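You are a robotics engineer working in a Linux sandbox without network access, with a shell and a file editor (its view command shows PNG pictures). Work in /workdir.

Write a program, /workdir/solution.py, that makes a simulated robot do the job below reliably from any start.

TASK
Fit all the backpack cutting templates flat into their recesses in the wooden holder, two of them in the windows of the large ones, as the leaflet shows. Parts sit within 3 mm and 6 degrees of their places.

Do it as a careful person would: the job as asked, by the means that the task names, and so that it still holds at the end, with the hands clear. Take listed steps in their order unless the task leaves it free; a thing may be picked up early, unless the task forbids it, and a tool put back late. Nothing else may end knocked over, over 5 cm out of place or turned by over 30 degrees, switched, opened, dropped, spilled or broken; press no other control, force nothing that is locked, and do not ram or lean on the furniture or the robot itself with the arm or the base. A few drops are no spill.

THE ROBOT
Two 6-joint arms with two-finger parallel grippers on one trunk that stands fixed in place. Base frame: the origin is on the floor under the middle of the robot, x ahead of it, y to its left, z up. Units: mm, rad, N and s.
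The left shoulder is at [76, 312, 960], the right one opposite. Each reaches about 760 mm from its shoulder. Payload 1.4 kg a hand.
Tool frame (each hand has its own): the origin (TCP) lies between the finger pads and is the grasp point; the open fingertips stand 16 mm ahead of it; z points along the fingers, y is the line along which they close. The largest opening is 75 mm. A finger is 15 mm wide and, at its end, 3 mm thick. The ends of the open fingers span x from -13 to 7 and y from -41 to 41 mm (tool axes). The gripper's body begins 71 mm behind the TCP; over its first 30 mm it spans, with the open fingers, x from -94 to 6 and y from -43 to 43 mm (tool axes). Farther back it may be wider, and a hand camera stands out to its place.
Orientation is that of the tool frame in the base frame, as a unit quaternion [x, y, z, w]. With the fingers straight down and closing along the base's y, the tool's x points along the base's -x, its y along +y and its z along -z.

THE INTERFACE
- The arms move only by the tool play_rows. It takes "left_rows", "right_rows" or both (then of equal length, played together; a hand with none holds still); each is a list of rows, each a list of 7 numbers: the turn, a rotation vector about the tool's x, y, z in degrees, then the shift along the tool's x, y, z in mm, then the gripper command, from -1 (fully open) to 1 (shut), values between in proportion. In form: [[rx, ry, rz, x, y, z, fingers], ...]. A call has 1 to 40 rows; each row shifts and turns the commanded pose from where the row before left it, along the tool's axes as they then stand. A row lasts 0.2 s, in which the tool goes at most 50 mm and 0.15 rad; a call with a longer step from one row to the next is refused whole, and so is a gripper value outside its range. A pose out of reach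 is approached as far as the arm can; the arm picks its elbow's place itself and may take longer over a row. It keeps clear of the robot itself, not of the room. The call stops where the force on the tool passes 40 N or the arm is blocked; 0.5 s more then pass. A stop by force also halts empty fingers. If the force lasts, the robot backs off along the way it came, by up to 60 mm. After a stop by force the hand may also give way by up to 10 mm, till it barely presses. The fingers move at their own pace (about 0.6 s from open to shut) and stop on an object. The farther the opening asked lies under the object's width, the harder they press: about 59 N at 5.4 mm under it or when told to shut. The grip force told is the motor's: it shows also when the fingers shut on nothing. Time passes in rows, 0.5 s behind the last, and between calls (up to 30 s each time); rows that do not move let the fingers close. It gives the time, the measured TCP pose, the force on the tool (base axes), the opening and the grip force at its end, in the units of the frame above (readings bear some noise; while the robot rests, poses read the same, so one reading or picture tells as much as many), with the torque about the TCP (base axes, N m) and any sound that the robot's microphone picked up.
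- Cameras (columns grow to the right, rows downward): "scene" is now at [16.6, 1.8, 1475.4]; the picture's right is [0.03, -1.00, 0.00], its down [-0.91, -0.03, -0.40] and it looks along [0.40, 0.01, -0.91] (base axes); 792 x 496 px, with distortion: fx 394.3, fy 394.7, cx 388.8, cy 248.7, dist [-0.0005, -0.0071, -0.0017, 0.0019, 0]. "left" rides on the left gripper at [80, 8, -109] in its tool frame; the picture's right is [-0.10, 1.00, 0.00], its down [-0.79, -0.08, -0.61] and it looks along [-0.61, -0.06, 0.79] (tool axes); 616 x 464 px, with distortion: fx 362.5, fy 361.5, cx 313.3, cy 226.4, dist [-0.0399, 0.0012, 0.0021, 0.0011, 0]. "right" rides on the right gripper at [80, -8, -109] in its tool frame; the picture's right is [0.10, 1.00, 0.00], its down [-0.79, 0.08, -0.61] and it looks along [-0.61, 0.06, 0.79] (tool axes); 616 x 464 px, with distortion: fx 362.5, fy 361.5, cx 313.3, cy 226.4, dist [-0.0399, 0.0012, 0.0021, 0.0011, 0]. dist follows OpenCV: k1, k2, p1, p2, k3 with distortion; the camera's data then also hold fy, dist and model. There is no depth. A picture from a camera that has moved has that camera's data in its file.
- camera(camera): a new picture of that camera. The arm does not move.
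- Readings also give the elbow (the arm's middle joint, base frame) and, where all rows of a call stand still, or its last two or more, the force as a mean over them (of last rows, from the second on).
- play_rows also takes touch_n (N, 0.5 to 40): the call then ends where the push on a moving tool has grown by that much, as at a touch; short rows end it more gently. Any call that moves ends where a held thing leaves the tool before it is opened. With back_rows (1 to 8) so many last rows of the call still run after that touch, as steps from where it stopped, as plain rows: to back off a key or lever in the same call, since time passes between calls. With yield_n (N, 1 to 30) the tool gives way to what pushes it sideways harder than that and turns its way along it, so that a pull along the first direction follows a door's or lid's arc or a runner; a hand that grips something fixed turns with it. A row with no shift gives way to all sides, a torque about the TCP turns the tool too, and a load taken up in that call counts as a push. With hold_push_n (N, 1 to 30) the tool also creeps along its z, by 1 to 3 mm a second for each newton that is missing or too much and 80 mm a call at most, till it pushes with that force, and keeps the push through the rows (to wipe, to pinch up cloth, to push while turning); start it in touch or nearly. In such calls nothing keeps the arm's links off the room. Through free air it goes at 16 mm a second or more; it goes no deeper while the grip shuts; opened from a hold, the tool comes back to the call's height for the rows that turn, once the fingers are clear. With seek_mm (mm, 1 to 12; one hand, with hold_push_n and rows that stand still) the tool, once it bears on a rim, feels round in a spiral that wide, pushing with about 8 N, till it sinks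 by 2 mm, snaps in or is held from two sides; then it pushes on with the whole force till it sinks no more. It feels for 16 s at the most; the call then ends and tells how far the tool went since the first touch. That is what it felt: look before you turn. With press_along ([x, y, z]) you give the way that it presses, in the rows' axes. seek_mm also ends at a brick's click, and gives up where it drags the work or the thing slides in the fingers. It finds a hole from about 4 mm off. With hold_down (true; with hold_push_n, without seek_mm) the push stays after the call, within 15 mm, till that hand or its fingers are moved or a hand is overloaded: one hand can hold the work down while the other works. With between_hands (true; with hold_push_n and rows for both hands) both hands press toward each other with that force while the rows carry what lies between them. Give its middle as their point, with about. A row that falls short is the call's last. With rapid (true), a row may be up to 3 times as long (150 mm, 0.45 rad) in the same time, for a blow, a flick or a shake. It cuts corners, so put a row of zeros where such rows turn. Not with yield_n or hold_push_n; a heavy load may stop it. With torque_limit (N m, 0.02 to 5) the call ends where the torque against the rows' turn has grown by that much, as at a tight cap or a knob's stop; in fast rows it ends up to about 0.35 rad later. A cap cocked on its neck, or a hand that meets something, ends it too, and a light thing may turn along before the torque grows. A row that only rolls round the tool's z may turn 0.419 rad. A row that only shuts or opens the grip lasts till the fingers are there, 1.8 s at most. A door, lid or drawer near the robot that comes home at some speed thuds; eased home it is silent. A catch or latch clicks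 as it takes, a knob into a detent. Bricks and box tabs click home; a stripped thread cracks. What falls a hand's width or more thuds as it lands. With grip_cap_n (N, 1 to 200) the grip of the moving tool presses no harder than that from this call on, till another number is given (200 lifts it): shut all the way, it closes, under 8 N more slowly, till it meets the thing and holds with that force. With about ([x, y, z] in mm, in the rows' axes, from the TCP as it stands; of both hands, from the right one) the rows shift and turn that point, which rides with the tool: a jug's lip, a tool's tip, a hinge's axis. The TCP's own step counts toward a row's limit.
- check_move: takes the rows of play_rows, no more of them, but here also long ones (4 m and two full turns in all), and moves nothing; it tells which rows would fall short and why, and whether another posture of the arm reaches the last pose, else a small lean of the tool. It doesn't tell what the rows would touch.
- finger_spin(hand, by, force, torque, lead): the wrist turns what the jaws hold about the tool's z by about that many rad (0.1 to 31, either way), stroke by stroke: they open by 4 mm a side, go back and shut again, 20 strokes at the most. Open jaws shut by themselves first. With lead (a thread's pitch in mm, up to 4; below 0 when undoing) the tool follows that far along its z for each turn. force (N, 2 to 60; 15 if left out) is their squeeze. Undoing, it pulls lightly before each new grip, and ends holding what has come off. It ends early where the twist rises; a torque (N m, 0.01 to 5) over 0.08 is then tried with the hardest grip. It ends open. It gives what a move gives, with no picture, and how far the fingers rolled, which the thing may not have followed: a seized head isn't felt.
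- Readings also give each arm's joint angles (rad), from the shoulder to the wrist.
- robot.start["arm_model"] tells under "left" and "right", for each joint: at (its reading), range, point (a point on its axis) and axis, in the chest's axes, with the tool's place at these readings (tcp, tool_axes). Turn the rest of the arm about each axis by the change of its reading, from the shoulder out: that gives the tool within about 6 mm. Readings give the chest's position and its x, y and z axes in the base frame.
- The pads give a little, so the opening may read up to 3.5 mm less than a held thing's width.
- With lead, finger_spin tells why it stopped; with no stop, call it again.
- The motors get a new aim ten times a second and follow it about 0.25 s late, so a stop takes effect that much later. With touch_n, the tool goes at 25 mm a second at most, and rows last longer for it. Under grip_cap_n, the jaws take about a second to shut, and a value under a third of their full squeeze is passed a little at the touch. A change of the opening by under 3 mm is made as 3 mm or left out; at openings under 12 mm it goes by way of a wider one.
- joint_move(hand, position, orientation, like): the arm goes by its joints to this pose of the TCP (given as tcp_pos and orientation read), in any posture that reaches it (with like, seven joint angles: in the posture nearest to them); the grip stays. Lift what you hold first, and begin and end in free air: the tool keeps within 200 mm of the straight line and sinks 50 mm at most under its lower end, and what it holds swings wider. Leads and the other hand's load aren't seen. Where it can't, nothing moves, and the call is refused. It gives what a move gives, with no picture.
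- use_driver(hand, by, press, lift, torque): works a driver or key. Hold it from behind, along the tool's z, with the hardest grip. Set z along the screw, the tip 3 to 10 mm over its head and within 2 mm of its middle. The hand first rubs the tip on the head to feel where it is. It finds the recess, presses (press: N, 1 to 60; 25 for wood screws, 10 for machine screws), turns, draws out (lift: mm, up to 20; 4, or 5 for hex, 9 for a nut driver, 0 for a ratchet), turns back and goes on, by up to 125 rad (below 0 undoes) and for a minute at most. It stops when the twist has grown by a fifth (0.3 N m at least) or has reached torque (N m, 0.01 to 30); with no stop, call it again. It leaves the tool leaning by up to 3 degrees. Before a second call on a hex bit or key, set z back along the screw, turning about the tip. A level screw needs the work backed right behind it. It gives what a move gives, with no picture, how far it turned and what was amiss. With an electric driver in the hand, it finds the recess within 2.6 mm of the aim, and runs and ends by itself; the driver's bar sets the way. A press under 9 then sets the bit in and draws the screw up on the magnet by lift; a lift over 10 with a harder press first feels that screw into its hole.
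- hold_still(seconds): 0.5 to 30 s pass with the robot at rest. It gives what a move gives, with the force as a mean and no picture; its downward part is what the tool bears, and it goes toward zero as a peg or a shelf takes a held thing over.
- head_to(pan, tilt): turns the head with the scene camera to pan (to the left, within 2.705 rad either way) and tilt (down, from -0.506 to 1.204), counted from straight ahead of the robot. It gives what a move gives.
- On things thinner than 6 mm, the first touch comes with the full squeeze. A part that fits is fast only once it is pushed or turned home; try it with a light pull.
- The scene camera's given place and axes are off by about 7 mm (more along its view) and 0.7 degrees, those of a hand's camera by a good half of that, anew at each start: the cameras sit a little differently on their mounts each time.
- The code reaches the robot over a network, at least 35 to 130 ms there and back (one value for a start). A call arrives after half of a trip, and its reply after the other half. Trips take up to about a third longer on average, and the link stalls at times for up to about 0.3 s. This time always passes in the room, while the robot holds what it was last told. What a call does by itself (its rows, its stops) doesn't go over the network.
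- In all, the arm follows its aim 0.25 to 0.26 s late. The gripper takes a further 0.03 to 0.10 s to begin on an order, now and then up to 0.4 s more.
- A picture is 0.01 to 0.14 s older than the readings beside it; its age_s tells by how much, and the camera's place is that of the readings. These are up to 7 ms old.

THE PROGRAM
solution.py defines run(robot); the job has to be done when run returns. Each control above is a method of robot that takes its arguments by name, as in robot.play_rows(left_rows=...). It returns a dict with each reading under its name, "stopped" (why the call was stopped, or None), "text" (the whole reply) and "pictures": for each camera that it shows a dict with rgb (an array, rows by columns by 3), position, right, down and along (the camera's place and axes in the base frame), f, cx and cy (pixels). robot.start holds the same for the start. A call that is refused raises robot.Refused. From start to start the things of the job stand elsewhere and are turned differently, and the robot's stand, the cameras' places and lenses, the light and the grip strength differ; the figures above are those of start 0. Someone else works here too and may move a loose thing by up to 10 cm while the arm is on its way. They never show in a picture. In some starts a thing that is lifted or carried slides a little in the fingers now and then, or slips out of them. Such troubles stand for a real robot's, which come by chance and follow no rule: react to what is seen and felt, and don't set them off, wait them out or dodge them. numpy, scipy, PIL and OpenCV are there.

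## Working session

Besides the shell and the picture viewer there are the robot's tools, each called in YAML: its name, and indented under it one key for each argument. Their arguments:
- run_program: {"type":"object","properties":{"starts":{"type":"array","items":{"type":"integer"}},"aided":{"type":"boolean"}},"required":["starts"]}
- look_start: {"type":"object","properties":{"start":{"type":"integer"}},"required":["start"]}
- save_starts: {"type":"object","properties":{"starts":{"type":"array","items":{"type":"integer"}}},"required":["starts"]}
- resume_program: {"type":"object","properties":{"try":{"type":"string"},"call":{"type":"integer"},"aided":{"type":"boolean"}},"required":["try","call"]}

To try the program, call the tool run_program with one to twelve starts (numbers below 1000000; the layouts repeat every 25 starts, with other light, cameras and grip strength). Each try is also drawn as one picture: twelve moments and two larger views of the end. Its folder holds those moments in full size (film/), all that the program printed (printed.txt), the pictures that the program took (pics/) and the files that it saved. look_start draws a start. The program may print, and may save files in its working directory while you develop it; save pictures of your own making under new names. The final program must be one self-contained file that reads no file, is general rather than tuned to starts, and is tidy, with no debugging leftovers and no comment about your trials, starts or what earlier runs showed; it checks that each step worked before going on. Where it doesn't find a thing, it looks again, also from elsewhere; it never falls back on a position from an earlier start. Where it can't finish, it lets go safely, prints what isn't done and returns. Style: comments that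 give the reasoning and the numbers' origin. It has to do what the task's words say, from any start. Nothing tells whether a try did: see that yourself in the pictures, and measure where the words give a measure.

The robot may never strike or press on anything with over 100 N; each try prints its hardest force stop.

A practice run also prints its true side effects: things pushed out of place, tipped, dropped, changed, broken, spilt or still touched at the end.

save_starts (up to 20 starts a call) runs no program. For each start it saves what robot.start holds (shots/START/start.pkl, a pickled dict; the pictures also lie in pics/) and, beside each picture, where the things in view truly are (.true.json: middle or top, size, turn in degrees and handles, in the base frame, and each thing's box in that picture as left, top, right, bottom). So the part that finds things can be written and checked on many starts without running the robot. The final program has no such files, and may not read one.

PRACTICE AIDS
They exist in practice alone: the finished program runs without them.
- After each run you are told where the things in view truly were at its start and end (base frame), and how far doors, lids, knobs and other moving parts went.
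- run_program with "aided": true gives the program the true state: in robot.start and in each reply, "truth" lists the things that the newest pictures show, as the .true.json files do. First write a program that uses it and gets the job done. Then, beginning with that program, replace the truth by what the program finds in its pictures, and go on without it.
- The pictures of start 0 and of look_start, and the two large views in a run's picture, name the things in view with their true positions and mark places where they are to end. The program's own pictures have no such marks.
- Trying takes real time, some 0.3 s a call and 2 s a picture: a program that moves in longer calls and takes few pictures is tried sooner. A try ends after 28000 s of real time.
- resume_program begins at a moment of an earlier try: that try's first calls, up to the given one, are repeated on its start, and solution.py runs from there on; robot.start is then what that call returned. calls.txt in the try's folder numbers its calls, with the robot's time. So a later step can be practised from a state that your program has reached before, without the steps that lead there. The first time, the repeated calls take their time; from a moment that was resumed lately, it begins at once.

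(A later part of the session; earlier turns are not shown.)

run_program:
  starts: [0,1,2,3,4,5,6,7,8,9,10,11]
  aided: true

```text
start 0: the program ran to its end; ended at 79 s after 44 calls; force stops 0; side effects: none; picture: runs/012_start0/film.png
truly, at the start (base frame, mm): back panel template middle [514.0, 192.0, 780.0], turned 90.0 degrees; front panel template middle [514.0, -272.0, 780.0], turned -96.0 degrees; left gusset template middle [519.0, -358.0, 780.0], turned 90.0 degrees; right gusset template middle [495.0, 307.0, 780.0], turned 70.0 degrees; left strap template middle [588.0, 375.0, 762.0], turned 83.0 degrees; right strap template middle [515.0, -418.0, 780.0], turned 90.0 degrees; bag floor template middle [366.0, 303.0, 780.0], turned 28.0 degrees; side pocket template middle [342.0, -225.0, 770.0], turned 90.0 degrees; handle template middle [398.0, 211.0, 780.0], turned 96.0 degrees; front pocket template middle [367.0, -354.0, 780.0], turned 155.0 degrees; lash patch template middle [416.0, -430.0, 780.0], turned 170.0 degrees
truly, at the end (base frame, mm): back panel template middle [514.0, 192.0, 780.0], turned 90.0 degrees; front panel template middle [514.0, -272.0, 780.0], turned -96.0 degrees; left gusset template middle [519.0, -358.0, 780.0], turned 90.0 degrees; right gusset template middle [495.0, 307.0, 780.0], turned 70.0 degrees; left strap template middle [588.0, 375.0, 762.0], turned 83.0 degrees; right strap template middle [515.0, -418.0, 780.0], turned 90.0 degrees; bag floor template middle [366.0, 303.0, 780.0], turned 28.0 degrees; side pocket template middle [342.0, -225.0, 770.0], turned 90.0 degrees; handle template middle [398.0, 211.0, 780.0], turned 96.0 degrees; front pocket template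 middle [367.0, -354.0, 780.0], turned 155.0 degrees; lash patch template middle [416.0, -430.0, 780.0], turned 170.0 degrees
mount 0.9297331378905838 [ 0.11  3.17  6.45 -0.12  0.07  0.16]
  wide 0.4310120482422202 0.7570146746765966
  holder 0.76 [ 8.23 -3.2  -7.56 -0.41 -2.5  -1.4 ]
  holder 0.73 [ 0.73 -0.12  0.8   0.12 -0.28 -0.06]
  holder 0.78 [-1.74 -0.3  -0.42 -0.45 -0.3   0.07]
  holder 0.69 [ 0.84 -1.29 -3.06  0.41  0.31 -0.4 ]
[ 0.08  0.37  0.92 -2.57 -0.35 -1.26] [-13.31 -10.7    4.46   0.38  -0.88   0.08]
mount 0.918664884988796 [ 0.22 -5.03  8.7  -0.12 -0.07 -0.01]
  wide 0.11903761567716388 0.8604509361931086
  holder 0.86 [ -0.37 -10.21  -2.8   -1.47  -0.21   3.88]
  holder 0.84 [-2.13 -1.23  0.4   0.11 -0.69  0.08]
  holder 0.83 [-2.36  1.94  1.72  0.   -0.06 -0.05]
  holder 0.79 [ 0.27  0.55 -3.08 -0.28  0.05  0.23]
[-0.22  0.34  0.58 -0.25  0.97 -4.31] [-10.65 -16.27   1.08  -0.25  -0.9    0.22]
real 196.79906129837036

start 1: the program ran to its end; ended at 78 s after 44 calls; force stops 0; side effects: none; picture: runs/012_start1/film.png
truly, at the start (base frame, mm): back panel template middle [464.0, 292.0, 780.0], turned 90.0 degrees; front panel template middle [464.0, -172.0, 780.0], turned -96.0 degrees; left gusset template middle [469.0, -258.0, 780.0], turned 90.0 degrees; right gusset template middle [467.0, 378.0, 780.0], turned -85.0 degrees; left strap template middle [353.0, 490.0, 762.0], turned 67.0 degrees; right strap template middle [476.0, -347.0, 778.0], turned -164.0 degrees; bag floor template middle [350.0, 395.0, 780.0], turned 90.0 degrees; side pocket template middle [283.0, -67.0, 769.0], turned -172.0 degrees; handle template middle [356.0, 305.0, 780.0], turned -10.0 degrees; front pocket template middle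 [350.0, -240.0, 780.0], turned 180.0 degrees; lash patch template middle [377.0, -314.0, 780.0], turned -25.0 degrees; template holder middle [432.0, 60.0, 777.0], turned -90.0 degrees; grey project board middle [418.0, 60.0, 759.0], turned -90.0 degrees; leaflet middle [631.0, 25.0, 883.0], turned -90.0 degrees; narrow cloth offcut middle [715.0, 321.0, 751.0], its own corners [[645.0, 375.0, 751.0], [699.0, 272.0, 752.0], [782.0, 301.0, 750.0], [784.0, 355.0, 762.0]], 100% lying open
truly, at the end (base frame, mm): back panel template middle [464.0, 292.0, 780.0], turned 90.0 degrees; front panel template middle [464.0, -172.0, 780.0], turned -96.0 degrees; left gusset template middle [469.0, -258.0, 780.0], turned 90.0 degrees; right gusset template middle [467.0, 378.0, 780.0], turned -85.0 degrees; left strap template middle [353.0, 490.0, 762.0], turned 67.0 degrees; right strap template middle [476.0, -347.0, 778.0], turned -164.0 degrees; bag floor template middle [350.0, 395.0, 780.0], turned 90.0 degrees; side pocket template middle [283.0, -67.0, 769.0], turned -172.0 degrees; handle template middle [356.0, 305.0, 780.0], turned -10.0 degrees; front pocket template middle [350.0, -240.0, 780.0], turned 180.0 degrees; lash patch template middle [377.0, -314.0, 780.0], turned -25.0 degrees
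mount 0.9484037280286773 [ 2.16 -0.76 -4.97  0.08  0.18  0.13]
  wide 0.18872718465962715 0.9446378530117571
  holder 0.94 [-13.51  -8.18   1.51  -0.18  -0.48  -2.41]
  holder 0.9 [-0.64 -0.27  0.32 -0.27 -0.22 -0.09]
  holder 0.93 [-2.02  0.62 -0.49 -0.    0.07 -0.12]
  holder 0.89 [ 1.42 -1.3  -2.09  0.13  0.14 -0.53]
[ 0.17  0.14  0.78 -1.23 -0.37 -2.15] [14.87 -0.43  4.34 -0.14 -0.42  0.17]
mount 0.8650112640982344 [ 1.62  3.62 -2.54  0.13  0.02  0.11]
  wide 0.13225300614974253 0.746413486296179
  holder 0.75 [-8.53  9.12  1.46  0.09  0.54 -2.92]
  holder 0.74 [-3.18 -0.94 -0.15  0.34 -0.13  0.03]
  holder 0.69 [-2.48  1.06  0.55  0.11 -0.17 -0.09]
  holder 0.64 [ 0.93  0.42 -3.59 -0.01  0.31  0.63]
[-0.28  0.27  1.21  0.18 -0.41  2.32] [16.95  1.23  2.06 -0.24 -0.98  0.28]
real 180.65592694282532

start 2: the program ran to its end; ended at 76 s after 44 calls; force stops 0; side effects: none; picture: runs/012_start2/film.png
truly, at the start (base frame, mm): back panel template middle [564.0, 292.0, 780.0], turned 90.0 degrees; front panel template middle [564.0, -172.0, 780.0], turned -96.0 degrees; left gusset template middle [569.0, -258.0, 780.0], turned 90.0 degrees; right gusset template middle [588.0, 380.0, 780.0], turned 98.0 degrees; left strap template middle [632.0, 487.0, 757.0], turned 171.0 degrees; right strap template middle [526.0, -355.0, 775.0], turned 33.0 degrees; bag floor template middle [416.0, 405.0, 780.0], turned 161.0 degrees; side pocket template middle [450.0, -165.0, 780.0], turned 0.0 degrees; handle template middle [456.0, 305.0, 780.0], turned -10.0 degrees; front pocket template middle [450.0, -240.0, 780.0], turned 180.0 degrees; lash patch template middle [452.0, -312.0, 780.0], turned -60.0 degrees
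truly, at the end (base frame, mm): back panel template middle [564.0, 292.0, 780.0], turned 90.0 degrees; front panel template middle [564.0, -172.0, 780.0], turned -96.0 degrees; left gusset template middle [569.0, -258.0, 780.0], turned 90.0 degrees; right gusset template middle [588.0, 380.0, 780.0], turned 98.0 degrees; left strap template middle [632.0, 487.0, 757.0], turned 171.0 degrees; right strap template middle [526.0, -355.0, 775.0], turned 33.0 degrees; bag floor template middle [416.0, 405.0, 780.0], turned 161.0 degrees; side pocket template middle [450.0, -165.0, 780.0], turned 0.0 degrees; handle template middle [456.0, 305.0, 780.0], turned -10.0 degrees; front pocket template middle [450.0, -240.0, 780.0], turned 180.0 degrees; lash patch template middle [452.0, -312.0, 780.0], turned -60.0 degrees
mount 0.889518095081051 [-5.49 -2.4  -2.94  0.16  0.12  0.29]
  wide 0.23867454165429608 0.8498350747000764
  holder 0.85 [-4.11  9.91  2.33 -1.86 -0.57 -0.28]
  holder 0.83 [ 0.11 -1.34  1.41  0.01  0.31  0.18]
  holder 0.84 [-2.79  0.16 -0.19 -0.04 -0.01 -0.16]
  holder 0.77 [ 1.71 -0.82 -3.69  0.31  0.15 -0.01]
[ 0.07 -0.16  1.12 -1.62 -2.47 -0.01] [ 0.04  2.55  3.17 -0.55 -0.25  0.07]
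mount 0.8990810494000321 [ 1.04 -0.71 -2.17  0.2   0.03 -0.02]
  wide 0.22004633352541608 0.8108244694607697
  holder 0.81 [ 9.95 13.22 -0.21  0.65  1.88  2.12]
  holder 0.82 [-1.79 -0.57  0.   -0.09 -0.56 -0.13]
  holder 0.75 [-1.55  1.14  0.57 -0.44  0.36  0.08]
  holder 0.75 [ 1.14  0.98 -2.4   0.14  0.13  0.1 ]
[-0.96  0.04  0.76  1.71 -1.44 -3.98] [ 0.92 -0.07 -1.37  0.13 -0.48  0.96]
real 190.3968312740326

start 3: the program ran to its end; ended at 75 s after 44 calls; force stops 0; side effects: none; picture: runs/012_start3/film.png
truly, at the start (base frame, mm): back panel template middle [564.0, 92.0, 780.0], turned 90.0 degrees; front panel template middle [564.0, -372.0, 780.0], turned -96.0 degrees; left gusset template middle [569.0, -458.0, 780.0], turned 90.0 degrees; right gusset template middle [567.0, 178.0, 780.0], turned -85.0 degrees; left strap template middle [623.0, 292.0, 762.0], turned 39.0 degrees; right strap template middle [522.0, -537.0, 780.0], turned -24.0 degrees; bag floor template middle [450.0, 195.0, 780.0], turned 90.0 degrees; side pocket template middle [390.0, -378.0, 769.0], turned -90.0 degrees; handle template middle [437.0, 115.0, 780.0], turned 31.0 degrees; front pocket template middle [463.0, -441.0, 780.0], turned 101.0 degrees; lash patch template middle [440.0, -525.0, 780.0], turned 64.0 degrees; template holder middle [532.0, -140.0, 777.0], turned -90.0 degrees; grey project board middle [518.0, -140.0, 759.0], turned -90.0 degrees; leaflet middle [731.0, -175.0, 883.0], turned -90.0 degrees
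truly, at the end (base frame, mm): back panel template middle [564.0, 92.0, 780.0], turned 90.0 degrees; front panel template middle [564.0, -372.0, 780.0], turned -96.0 degrees; left gusset template middle [569.0, -458.0, 780.0], turned 90.0 degrees; right gusset template middle [567.0, 178.0, 780.0], turned -85.0 degrees; left strap template middle [623.0, 292.0, 762.0], turned 39.0 degrees; right strap template middle [522.0, -537.0, 780.0], turned -24.0 degrees; bag floor template middle [450.0, 195.0, 780.0], turned 90.0 degrees; side pocket template middle [390.0, -378.0, 769.0], turned -90.0 degrees; handle template middle [437.0, 115.0, 780.0], turned 31.0 degrees; front pocket template middle [463.0, -441.0, 780.0], turned 101.0 degrees; lash patch template middle [440.0, -525.0, 780.0], turned 64.0 degrees
mount 0.9538331428949975 [-3.54  2.14  0.95  0.01  0.11  0.08]
  wide 0.3300574370481921 0.9131549765598511
  holder 0.91 [-3.13 -4.52 11.51 -0.17  1.41 -0.63]
  holder 0.87 [ 0.7   0.53 -0.85 -0.36  0.1  -0.1 ]
  holder 0.91 [-2.12  0.36 -0.89 -0.18  0.27  0.06]
  holder 0.85 [ 0.8  -1.39  0.5   0.42  0.14 -0.23]
[ 0.13 -0.02  0.63  1.2  -0.03 -0.47] [ 14.39  -2.5  -10.09   0.16  -0.39   0.13]
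mount 0.9234326681251965 [ 4.08 -0.78 -2.52 -0.04 -0.08 -0.04]
  wide 0.15177786339282853 0.8739147155619974
  holder 0.87 [ 1.69  7.55 12.52  0.61  0.57  2.42]
  holder 0.86 [-2.99 -0.15 -2.18 -0.26 -0.57  0.05]
  holder 0.86 [ 0.56  0.84  2.26 -0.06  0.25  0.  ]
  holder 0.84 [ 0.36 -0.92 -1.23 -0.06  0.01 -0.03]
[-0.44  0.09  0.59  0.16 -1.87 -2.92] [ 6.51 -2.67 -9.8   0.57 -0.69  0.44]
real 173.85653138160706

start 4: the program ran to its end; ended at 78 s after 44 calls; force stops 0; side effects: none; picture: runs/012_start4/film.png
truly, at the start (base frame, mm): back panel template middle [564.0, 142.0, 780.0], turned 90.0 degrees; front panel template middle [564.0, -322.0, 780.0], turned -96.0 degrees; left gusset template middle [569.0, -408.0, 780.0], turned 90.0 degrees; right gusset template middle [637.0, 243.0, 777.0], turned 49.0 degrees; left strap template middle [549.0, 371.0, 762.0], turned 44.0 degrees; right strap template middle [557.0, -502.0, 776.0], turned 29.0 degrees; bag floor template middle [455.0, 228.0, 780.0], turned -115.0 degrees; side pocket template middle [390.0, -198.0, 769.0], turned -90.0 degrees; handle template middle [456.0, 155.0, 780.0], turned -10.0 degrees; front pocket template middle [433.0, -310.0, 780.0], turned -64.0 degrees; lash patch template middle [432.0, -519.0, 760.0], turned -159.0 degrees
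truly, at the end (base frame, mm): back panel template middle [564.0, 142.0, 780.0], turned 90.0 degrees; front panel template middle [564.0, -322.0, 780.0], turned -96.0 degrees; left gusset template middle [569.0, -408.0, 780.0], turned 90.0 degrees; right gusset template middle [637.0, 243.0, 777.0], turned 49.0 degrees; left strap template middle [549.0, 371.0, 762.0], turned 44.0 degrees; right strap template middle [557.0, -502.0, 776.0], turned 29.0 degrees; bag floor template middle [455.0, 228.0, 780.0], turned -115.0 degrees; side pocket template middle [390.0, -198.0, 769.0], turned -90.0 degrees; handle template middle [456.0, 155.0, 780.0], turned -10.0 degrees; front pocket template middle [433.0, -310.0, 780.0], turned -64.0 degrees; lash patch template middle [432.0, -519.0, 760.0], turned -159.0 degrees
mount 0.8949007533127571 [ 1.51 -6.13 -7.04  0.04  0.15  0.17]
  wide 0.2021408870471349 0.7676141444351066
  holder 0.77 [  0.07 -10.74  25.45   0.16   3.87  -2.32]
  holder 0.75 [ 0.95 -0.13 -1.51 -0.22  0.18 -0.33]
  holder 0.78 [-2.56  1.14 -1.06  0.01  0.3  -0.03]
  holder 0.66 [ 1.56 -2.4   2.97  0.44  0.24 -0.1 ]
[-0.07 -0.15  0.71  3.57  0.47 -2.67] [ 24.76   1.71 -23.36   0.27  -0.18  -0.07]
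mount 0.906812589352605 [ 1.73 -0.56  5.12 -0.06 -0.1  -0.08]
  wide 0.19258064322228996 0.791565666063407
  holder 0.79 [-1.52  3.66 23.29 -2.33 -0.65  1.07]
  holder 0.79 [-3.92 -0.3   0.39  0.43 -0.24 -0.15]
  holder 0.79 [-0.93  1.05  0.78  0.02  0.03  0.05]
  holder 0.71 [ 0.78  0.6  -1.84 -0.05  0.14 -0.08]
[ 0.24  0.01  0.93 -0.68  2.1  -0.51] [  8.41  -4.87 -23.61  -0.18  -0.81  -0.24]
real 181.67034721374512

start 5: the program ran to its end; ended at 79 s after 44 calls; force stops 0; side effects: none; picture: runs/012_start5/film.png
truly, at the start (base frame, mm): back panel template middle [514.0, 192.0, 780.0], turned 90.0 degrees; front panel template middle [514.0, -272.0, 780.0], turned -96.0 degrees; left gusset template middle [519.0, -358.0, 780.0], turned 90.0 degrees; right gusset template middle [517.0, 278.0, 780.0], turned -85.0 degrees; left strap template middle [618.0, 327.0, 762.0], turned 33.0 degrees; right strap template middle [551.0, -470.0, 756.0], turned -58.0 degrees; bag floor template middle [400.0, 295.0, 780.0], turned 90.0 degrees; side pocket template middle [367.0, -264.0, 780.0], turned 170.0 degrees; handle template middle [411.0, 180.0, 780.0], turned -146.0 degrees; front pocket template middle [361.0, -342.0, 780.0], turned -15.0 degrees; lash patch template middle [402.0, -412.0, 780.0], turned -60.0 degrees
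truly, at the end (base frame, mm): back panel template middle [514.0, 192.0, 780.0], turned 90.0 degrees; front panel template middle [514.0, -272.0, 780.0], turned -96.0 degrees; left gusset template middle [519.0, -358.0, 780.0], turned 90.0 degrees; right gusset template middle [517.0, 278.0, 780.0], turned -85.0 degrees; left strap template middle [618.0, 327.0, 762.0], turned 33.0 degrees; right strap template middle [551.0, -470.0, 756.0], turned -58.0 degrees; bag floor template middle [400.0, 295.0, 780.0], turned 90.0 degrees; side pocket template middle [367.0, -264.0, 780.0], turned 170.0 degrees; handle template middle [411.0, 180.0, 780.0], turned -146.0 degrees; front pocket template middle [361.0, -342.0, 780.0], turned -15.0 degrees; lash patch template middle [402.0, -412.0, 780.0], turned -60.0 degrees
mount 0.9134146686296426 [ 3.06 -2.21  5.65  0.16  0.16  0.15]
  wide 0.18704693032523026 0.8473637824131013
  holder 0.85 [ 3.84  3.21  0.41 -0.67 -3.29  2.43]
  holder 0.83 [ 1.61 -0.78  0.4  -0.22  0.24 -0.13]
  holder 0.84 [-0.88  0.11 -0.1  -0.07  0.17  0.01]
  holder 0.77 [ 0.53 -1.46 -0.82  0.36  0.23 -0.65]
[-0.41  0.13  0.32 -3.36 -0.81  1.51] [-17.66  -1.66  -3.22   0.16  -0.33  -0.41]
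mount 0.9470706482668144 [-0.19 -1.79 -4.31 -0.15 -0.26 -0.49]
  holder 0.67 [ 0.07  0.26  4.96 -0.44  0.51  0.94]
  holder 0.94 [-3.6   0.25  0.91  0.13  0.87  0.08]
  holder 0.91 [-1.64  0.46  1.78 -0.3  -0.44 -0.11]
  holder 0.92 [ 0.59  0.95 -0.41 -0.71  0.13  0.42]
[ 0.47 -0.03  0.73  0.33  1.15 -0.06] [ 6.74 -0.83 -5.2  -0.11 -0.37 -0.47]
real 182.47368144989014

start 6: the program ran to its end; ended at 76 s after 44 calls; force stops 0; side effects: none; picture: runs/012_start6/film.png
truly, at the start (base frame, mm): back panel template middle [514.0, 92.0, 780.0], turned 90.0 degrees; front panel template middle [514.0, -372.0, 780.0], turned -96.0 degrees; left gusset template middle [519.0, -458.0, 780.0], turned 90.0 degrees; right gusset template middle [517.0, 178.0, 780.0], turned -85.0 degrees; left strap template middle [570.0, 240.0, 780.0], turned -107.0 degrees; right strap template middle [537.0, -549.0, 777.0], turned 165.0 degrees; bag floor template middle [365.0, 199.0, 780.0], turned -147.0 degrees; side pocket template middle [377.0, -367.0, 780.0], turned 145.0 degrees; handle template middle [406.0, 105.0, 780.0], turned -10.0 degrees; front pocket template middle [400.0, -440.0, 780.0], turned 180.0 degrees; lash patch template middle [426.0, -576.0, 760.0], turned 175.0 degrees
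truly, at the end (base frame, mm): back panel template middle [514.0, 92.0, 780.0], turned 90.0 degrees; front panel template middle [514.0, -372.0, 780.0], turned -96.0 degrees; left gusset template middle [519.0, -458.0, 780.0], turned 90.0 degrees; right gusset template middle [517.0, 178.0, 780.0], turned -85.0 degrees; left strap template middle [570.0, 240.0, 780.0], turned -107.0 degrees; right strap template middle [537.0, -549.0, 777.0], turned 165.0 degrees; bag floor template middle [365.0, 199.0, 780.0], turned -147.0 degrees; side pocket template middle [377.0, -367.0, 780.0], turned 145.0 degrees; handle template middle [406.0, 105.0, 780.0], turned -10.0 degrees; front pocket template middle [400.0, -440.0, 780.0], turned 180.0 degrees; lash patch template middle [426.0, -576.0, 760.0], turned 175.0 degrees
mount 0.9324166310783678 [-3.56 -0.17 -4.38 -0.08  0.1   0.11]
  wide 0.13381393390550161 0.8367289426399279
  holder 0.84 [-1.18  6.89 -5.77 -2.08 -4.11 -1.87]
  holder 0.8 [ 0.29 -0.23  0.34  0.    0.17 -0.  ]
  holder 0.85 [-1.62 -0.12 -0.66 -0.08  0.07  0.05]
  holder 0.73 [ 1.14 -1.5  -2.93  0.11  0.17 -0.3 ]
[ 0.05 -0.11  0.8  -3.94 -2.25 -1.69] [-13.26  -1.95   2.68   0.02  -0.74   0.05]
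mount 0.9263814432341407 [ 0.82  2.53 -0.94 -0.04 -0.15 -0.23]
  wide 0.21983882062665425 0.8273176520101426
  holder 0.83 [ 7.23  8.64  0.7  -1.83  2.27 -0.4 ]
  holder 0.83 [-2.49 -0.15 -1.2  -0.03 -0.47  0.24]
  holder 0.83 [-0.48  1.73  2.29 -0.04  0.11  0.08]
  holder 0.76 [-0.08 -1.94 -3.2  -0.13  0.18  0.02]
[-0.3   0.41  0.79  1.71  0.78 -0.16] [ 2.49 -1.57  0.38  0.24 -0.92  0.3 ]
real 194.98169016838074

start 7: the program ran to its end; ended at 77 s after 44 calls; force stops 0; side effects: none; picture: runs/012_start7/film.png
truly, at the start (base frame, mm): back panel template middle [464.0, 142.0, 780.0], turned 90.0 degrees; front panel template middle [464.0, -322.0, 780.0], turned -96.0 degrees; left gusset template middle [469.0, -408.0, 780.0], turned 90.0 degrees; right gusset template middle [467.0, 228.0, 780.0], turned -85.0 degrees; left strap template middle [441.0, 383.0, 762.0], turned -159.0 degrees; right strap template middle [478.0, -501.0, 777.0], turned -147.0 degrees; bag floor template middle [350.0, 245.0, 780.0], turned 90.0 degrees; side pocket template middle [318.0, -309.0, 780.0], turned -45.0 degrees; handle template middle [356.0, 155.0, 780.0], turned -10.0 degrees; front pocket template middle [363.0, -393.0, 780.0], turned -46.0 degrees; lash patch template middle [345.0, -482.0, 780.0], turned 157.0 degrees
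truly, at the end (base frame, mm): back panel template middle [464.0, 142.0, 780.0], turned 90.0 degrees; front panel template middle [464.0, -322.0, 780.0], turned -96.0 degrees; left gusset template middle [469.0, -408.0, 780.0], turned 90.0 degrees; right gusset template middle [467.0, 228.0, 780.0], turned -85.0 degrees; left strap template middle [441.0, 383.0, 762.0], turned -159.0 degrees; right strap template middle [478.0, -501.0, 777.0], turned -147.0 degrees; bag floor template middle [350.0, 245.0, 780.0], turned 90.0 degrees; side pocket template middle [318.0, -309.0, 780.0], turned -45.0 degrees; handle template middle [356.0, 155.0, 780.0], turned -10.0 degrees; front pocket template middle [363.0, -393.0, 780.0], turned -46.0 degrees; lash patch template middle [345.0, -482.0, 780.0], turned 157.0 degrees
mount 0.9449671957965919 [ 4.39 -0.27 -1.2   0.15  0.02  0.15]
  wide 0.2292280783829356 0.9113053027815252
  holder 0.91 [ 1.86  2.87 -7.29  0.42 -2.81 -1.76]
  holder 0.88 [-0.29 -1.08  0.85  0.08  0.28 -0.06]
  holder 0.9 [-1.65  0.35  0.09  0.23  0.09 -0.15]
  holder 0.86 [ 0.75 -0.96 -2.56  0.14  0.19 -0.02]
[-0.24 -0.14  0.72 -3.08  0.24 -2.26] [-15.2    2.35   6.2    0.07  -0.29  -0.24]
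mount 0.9410985270424718 [-2.8  -1.44  4.36 -0.13 -0.06 -0.01]
  wide 0.39169462947827954 0.8243389545283208
  holder 0.82 [ 1.12  0.   -0.89 -0.14  0.79  3.3 ]
  holder 0.81 [-1.91  0.39 -0.84  0.17 -0.65  0.17]
  holder 0.81 [-1.95  2.23  2.06 -0.27 -0.09 -0.  ]
  holder 0.74 [ 1.46  0.79 -4.91  0.16  0.13 -0.15]
[-0.16  0.39  1.16  0.16 -0.53 -3.62] [ 1.   -4.97  3.24 -0.17 -0.88  0.16]
real 179.0286819934845

start 8: the program ran to its end; ended at 77 s after 44 calls; force stops 0; side effects: none; picture: runs/012_start8/film.png
truly, at the start (base frame, mm): back panel template middle [514.0, 142.0, 780.0], turned 90.0 degrees; front panel template middle [514.0, -322.0, 780.0], turned -96.0 degrees; left gusset template middle [519.0, -408.0, 780.0], turned 90.0 degrees; right gusset template middle [517.0, 228.0, 780.0], turned -85.0 degrees; left strap template middle [546.0, 370.0, 762.0], turned -136.0 degrees; right strap template middle [515.0, -468.0, 780.0], turned 90.0 degrees; bag floor template middle [400.0, 245.0, 780.0], turned 90.0 degrees; side pocket template middle [400.0, -315.0, 780.0], turned 0.0 degrees; handle template middle [339.0, 92.0, 759.0], turned -91.0 degrees; front pocket template middle [400.0, -390.0, 780.0], turned 180.0 degrees; lash patch template middle [359.0, -480.0, 780.0], turned -13.0 degrees
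truly, at the end (base frame, mm): back panel template middle [514.0, 142.0, 780.0], turned 90.0 degrees; front panel template middle [514.0, -322.0, 780.0], turned -96.0 degrees; left gusset template middle [519.0, -408.0, 780.0], turned 90.0 degrees; right gusset template middle [517.0, 228.0, 780.0], turned -85.0 degrees; left strap template middle [546.0, 370.0, 762.0], turned -136.0 degrees; right strap template middle [515.0, -468.0, 780.0], turned 90.0 degrees; bag floor template middle [400.0, 245.0, 780.0], turned 90.0 degrees; side pocket template middle [400.0, -315.0, 780.0], turned 0.0 degrees; handle template middle [339.0, 92.0, 759.0], turned -91.0 degrees; front pocket template middle [400.0, -390.0, 780.0], turned 180.0 degrees; lash patch template middle [359.0, -480.0, 780.0], turned -13.0 degrees
mount 0.9049012270967008 [ 1.56 -2.26 -4.67  0.05  0.19  0.47]
  wide 0.18183890122868962 0.7985001898473871
  holder 0.8 [-0.11 -7.99 -2.76  1.95  3.5   0.08]
  holder 0.79 [ 0.17  0.79 -0.95  0.07  0.03 -0.13]
  holder 0.81 [-1.81  0.45 -0.41 -0.23  0.23  0.07]
  holder 0.71 [ 1.09 -1.31 -0.4   0.09  0.39 -0.13]
[ 0.2  -0.16  0.67  3.53  1.89  0.52] [18.    1.21  3.55 -0.05 -0.34  0.2 ]
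mount 0.9045565612768828 [-1.76  2.    1.66  0.08 -0.05 -0.03]
  wide 0.3050788101044322 0.8864396714326195
  holder 0.89 [ 1.66  5.01 -1.91 -0.15  2.36 -0.94]
  holder 0.89 [-1.57 -0.11 -0.68  0.26 -0.1   0.01]
  holder 0.86 [-1.72  1.31  1.75  0.13  0.13 -0.19]
  holder 0.83 [ 0.37  0.62 -2.36 -0.35  0.24  0.33]
[-0.24  0.18  0.53  2.08 -0.53  0.54] [ 8.69 -2.83  3.25  0.19 -0.56  0.24]
real 189.11718463897705

start 9: the program ran to its end; ended at 78 s after 44 calls; force stops 0; side effects: none; picture: runs/012_start9/film.png
truly, at the start (base frame, mm): back panel template middle [614.0, 142.0, 780.0], turned 90.0 degrees; front panel template middle [614.0, -322.0, 780.0], turned -96.0 degrees; left gusset template middle [460.0, -407.0, 780.0], turned -3.0 degrees; right gusset template middle [617.0, 228.0, 780.0], turned -85.0 degrees; left strap template middle [487.0, 349.0, 771.0], turned 161.0 degrees; right strap template middle [630.0, -481.0, 780.0], turned 24.0 degrees; bag floor template middle [500.0, 245.0, 780.0], turned 90.0 degrees; side pocket template middle [446.0, -199.0, 773.0], turned -61.0 degrees; handle template middle [435.0, 149.0, 765.0], turned 109.0 degrees; front pocket template middle [524.0, -360.0, 780.0], turned -85.0 degrees; lash patch template middle [442.0, -478.0, 767.0], turned -57.0 degrees
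truly, at the end (base frame, mm): back panel template middle [614.0, 142.0, 780.0], turned 90.0 degrees; front panel template middle [614.0, -322.0, 780.0], turned -96.0 degrees; left gusset template middle [460.0, -407.0, 780.0], turned -3.0 degrees; right gusset template middle [617.0, 228.0, 780.0], turned -85.0 degrees; left strap template middle [487.0, 349.0, 771.0], turned 161.0 degrees; right strap template middle [630.0, -481.0, 780.0], turned 24.0 degrees; bag floor template middle [500.0, 245.0, 780.0], turned 90.0 degrees; side pocket template middle [446.0, -199.0, 773.0], turned -61.0 degrees; handle template middle [435.0, 149.0, 765.0], turned 109.0 degrees; front pocket template middle [524.0, -360.0, 780.0], turned -85.0 degrees; lash patch template middle [442.0, -478.0, 767.0], turned -57.0 degrees
mount 0.9458664028228445 [-0.87  0.5  -9.69 -0.2   0.2   0.37]
  wide 0.21832080465924433 0.8589606424952277
  holder 0.86 [-1.17 -8.33 -6.55  0.47 -0.01  1.95]
  holder 0.81 [-0.69 -1.21  1.15  0.12  0.12 -0.25]
  holder 0.85 [-1.44  0.5   1.16 -0.49  0.13  0.17]
  holder 0.78 [ 0.19 -0.67 -1.7   0.28  0.01  0.07]
[-0.19 -0.11  0.43  0.16  0.35  1.52] [ 2.77 -5.27  5.64  0.06 -0.26 -0.19]
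mount 0.9118079164621244 [-0.38  5.45  2.35 -0.06 -0.1  -0.32]
  wide 0.37034136268965806 0.7177347534434279
  holder 0.72 [-4.38  1.61  1.12  0.24  2.39  0.71]
  holder 0.81 [-2.01 -0.54 -0.79 -0.02 -0.3   0.09]
  holder 0.79 [-0.4   1.69  2.23  0.18  0.27  0.02]
  holder 0.7 [ 1.11 -1.74 -2.32  0.1   0.    0.12]
[-0.12 -0.25  0.78  1.95 -1.14 -0.79] [13.39 -7.03  3.71  0.53 -0.45  0.12]
real 177.7131621837616

start 10: the program ran to its end; ended at 75 s after 44 calls; force stops 0; side effects: none; picture: runs/012_start10/film.png
truly, at the start (base frame, mm): back panel template middle [464.0, 142.0, 780.0], turned 90.0 degrees; front panel template middle [464.0, -322.0, 780.0], turned -96.0 degrees; left gusset template middle [469.0, -408.0, 780.0], turned 90.0 degrees; right gusset template middle [482.0, 229.0, 780.0], turned -104.0 degrees; left strap template middle [400.0, 348.0, 762.0], turned 49.0 degrees; right strap template middle [465.0, -468.0, 780.0], turned 90.0 degrees; bag floor template middle [350.0, 245.0, 780.0], turned 90.0 degrees; side pocket template middle [342.0, -325.0, 780.0], turned 54.0 degrees; handle template middle [356.0, 136.0, 780.0], turned 134.0 degrees; front pocket template middle [350.0, -390.0, 780.0], turned 180.0 degrees; lash patch template middle [324.0, -526.0, 760.0], turned 19.0 degrees
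truly, at the end (base frame, mm): back panel template middle [464.0, 142.0, 780.0], turned 90.0 degrees; front panel template middle [464.0, -322.0, 780.0], turned -96.0 degrees; left gusset template middle [469.0, -408.0, 780.0], turned 90.0 degrees; right gusset template middle [482.0, 229.0, 780.0], turned -104.0 degrees; left strap template middle [400.0, 348.0, 762.0], turned 49.0 degrees; right strap template middle [465.0, -468.0, 780.0], turned 90.0 degrees; bag floor template middle [350.0, 245.0, 780.0], turned 90.0 degrees; side pocket template middle [342.0, -325.0, 780.0], turned 54.0 degrees; handle template middle [356.0, 136.0, 780.0], turned 134.0 degrees; front pocket template middle [350.0, -390.0, 780.0], turned 180.0 degrees; lash patch template middle [324.0, -526.0, 760.0], turned 19.0 degrees
mount 0.9687132004631354 [ 2.36  0.96  0.36  0.1   0.05 -0.03]
  wide 0.1854530621052972 0.8964295873983683
  holder 0.9 [12.45 -8.63 -3.43  2.26 -2.1   3.92]
  holder 0.87 [ 0.98  0.22  0.76 -0.03 -0.2  -0.2 ]
  holder 0.87 [-1.7   0.96  0.18 -0.07  0.19 -0.02]
  holder 0.82 [ 0.36 -0.95 -1.03 -0.12  0.2  -0.19]
[ 0.16 -0.16  0.37 -1.9   2.47  4.09] [-16.09 -12.25  -1.24   0.13  -0.2    0.16]
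mount 0.9218343197164427 [-1.68 -0.62  5.66  0.11 -0.   -0.11]
  wide 0.24526982031124236 0.8451974127113892
  holder 0.85 [-10.54 -29.51   1.94  -0.7   -5.4    0.25]
  holder 0.84 [-1.49 -1.22  0.73 -0.07 -0.61  0.02]
  holder 0.84 [-1.06  1.8   1.81 -0.16  0.22  0.18]
  holder 0.7 [ 0.62 -1.18 -4.71  0.02  0.08  0.05]
[-0.03  0.13  0.72 -5.8   0.28 -0.32] [-29.53 -14.9   -0.25  -0.04  -0.45   0.03]
real 177.304523229599

start 11: the program ran to its end; ended at 80 s after 44 calls; force stops 0; side effects: none; picture: runs/012_start11/film.png
truly, at the start (base frame, mm): back panel template middle [514.0, 142.0, 780.0], turned 90.0 degrees; front panel template middle [514.0, -322.0, 780.0], turned -96.0 degrees; left gusset template middle [519.0, -408.0, 780.0], turned 90.0 degrees; right gusset template middle [517.0, 228.0, 780.0], turned -85.0 degrees; left strap template middle [485.0, 359.0, 762.0], turned 167.0 degrees; right strap template middle [543.0, -453.0, 780.0], turned 94.0 degrees; bag floor template middle [362.0, 238.0, 780.0], turned -38.0 degrees; side pocket template middle [421.0, -333.0, 780.0], turned -166.0 degrees; handle template middle [393.0, 143.0, 780.0], turned -109.0 degrees; front pocket template middle [400.0, -390.0, 780.0], turned 180.0 degrees; lash patch template middle [363.0, -527.0, 760.0], turned -112.0 degrees
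truly, at the end (base frame, mm): back panel template middle [514.0, 142.0, 780.0], turned 90.0 degrees; front panel template middle [514.0, -322.0, 780.0], turned -96.0 degrees; left gusset template middle [519.0, -408.0, 780.0], turned 90.0 degrees; right gusset template middle [517.0, 228.0, 780.0], turned -85.0 degrees; left strap template middle [485.0, 359.0, 762.0], turned 167.0 degrees; right strap template middle [543.0, -453.0, 780.0], turned 94.0 degrees; bag floor template middle [362.0, 238.0, 780.0], turned -38.0 degrees; side pocket template middle [421.0, -333.0, 780.0], turned -166.0 degrees; handle template middle [393.0, 143.0, 780.0], turned -109.0 degrees; front pocket template middle [400.0, -390.0, 780.0], turned 180.0 degrees; lash patch template middle [363.0, -527.0, 760.0], turned -112.0 degrees
mount 0.9419579745181619 [ 5.11 -2.41  0.45 -0.01  0.01  0.07]
  wide 0.39068672579420904 0.9349204124547758
  holder 0.93 [ 5.49 -7.44 13.75  0.66  0.91 -0.78]
  holder 0.89 [-0.29 -0.4  -0.74  0.09  0.34 -0.13]
  holder 0.9 [-2.81  0.45 -0.52  0.19 -0.04 -0.07]
  holder 0.86 [ 1.19 -2.08 -1.58 -0.15  0.18 -0.01]
[-0.36 -0.06  1.02  0.37  0.19 -1.51] [  4.39   0.66 -12.63  -0.1   -0.44  -0.36]
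mount 0.9383886524684933 [-0.5   0.1   6.51  0.08  0.01  0.1 ]
  wide 0.14787402511429543 0.8614523196218266
  holder 0.86 [-0.73 -8.48 13.6   1.13 -2.05 -4.31]
  holder 0.84 [-2.98 -0.26 -0.24  0.18 -0.17 -0.06]
  holder 0.85 [-0.42  1.05  1.29  0.23  0.09  0.  ]
  holder 0.77 [ 0.01  0.89 -3.02 -0.04  0.25  0.17]
[-0.02  0.15  0.44 -2.17 -1.36  4.29] [ -4.07   0.65 -13.68  -0.09  -0.44   0.02]
real 183.90994381904602
```

```bash
cd /workdir; cat > dev/quiet.py <<'E'

import builtins as _b
_out=open('out.txt','w')
def print(*a,**k): _b.print(*a,**k,file=_out,flush=True)
E
cat src/p[1-5]*.py dev/quiet.py dev/x3.py > solution.py
```

```text
(no output)
```

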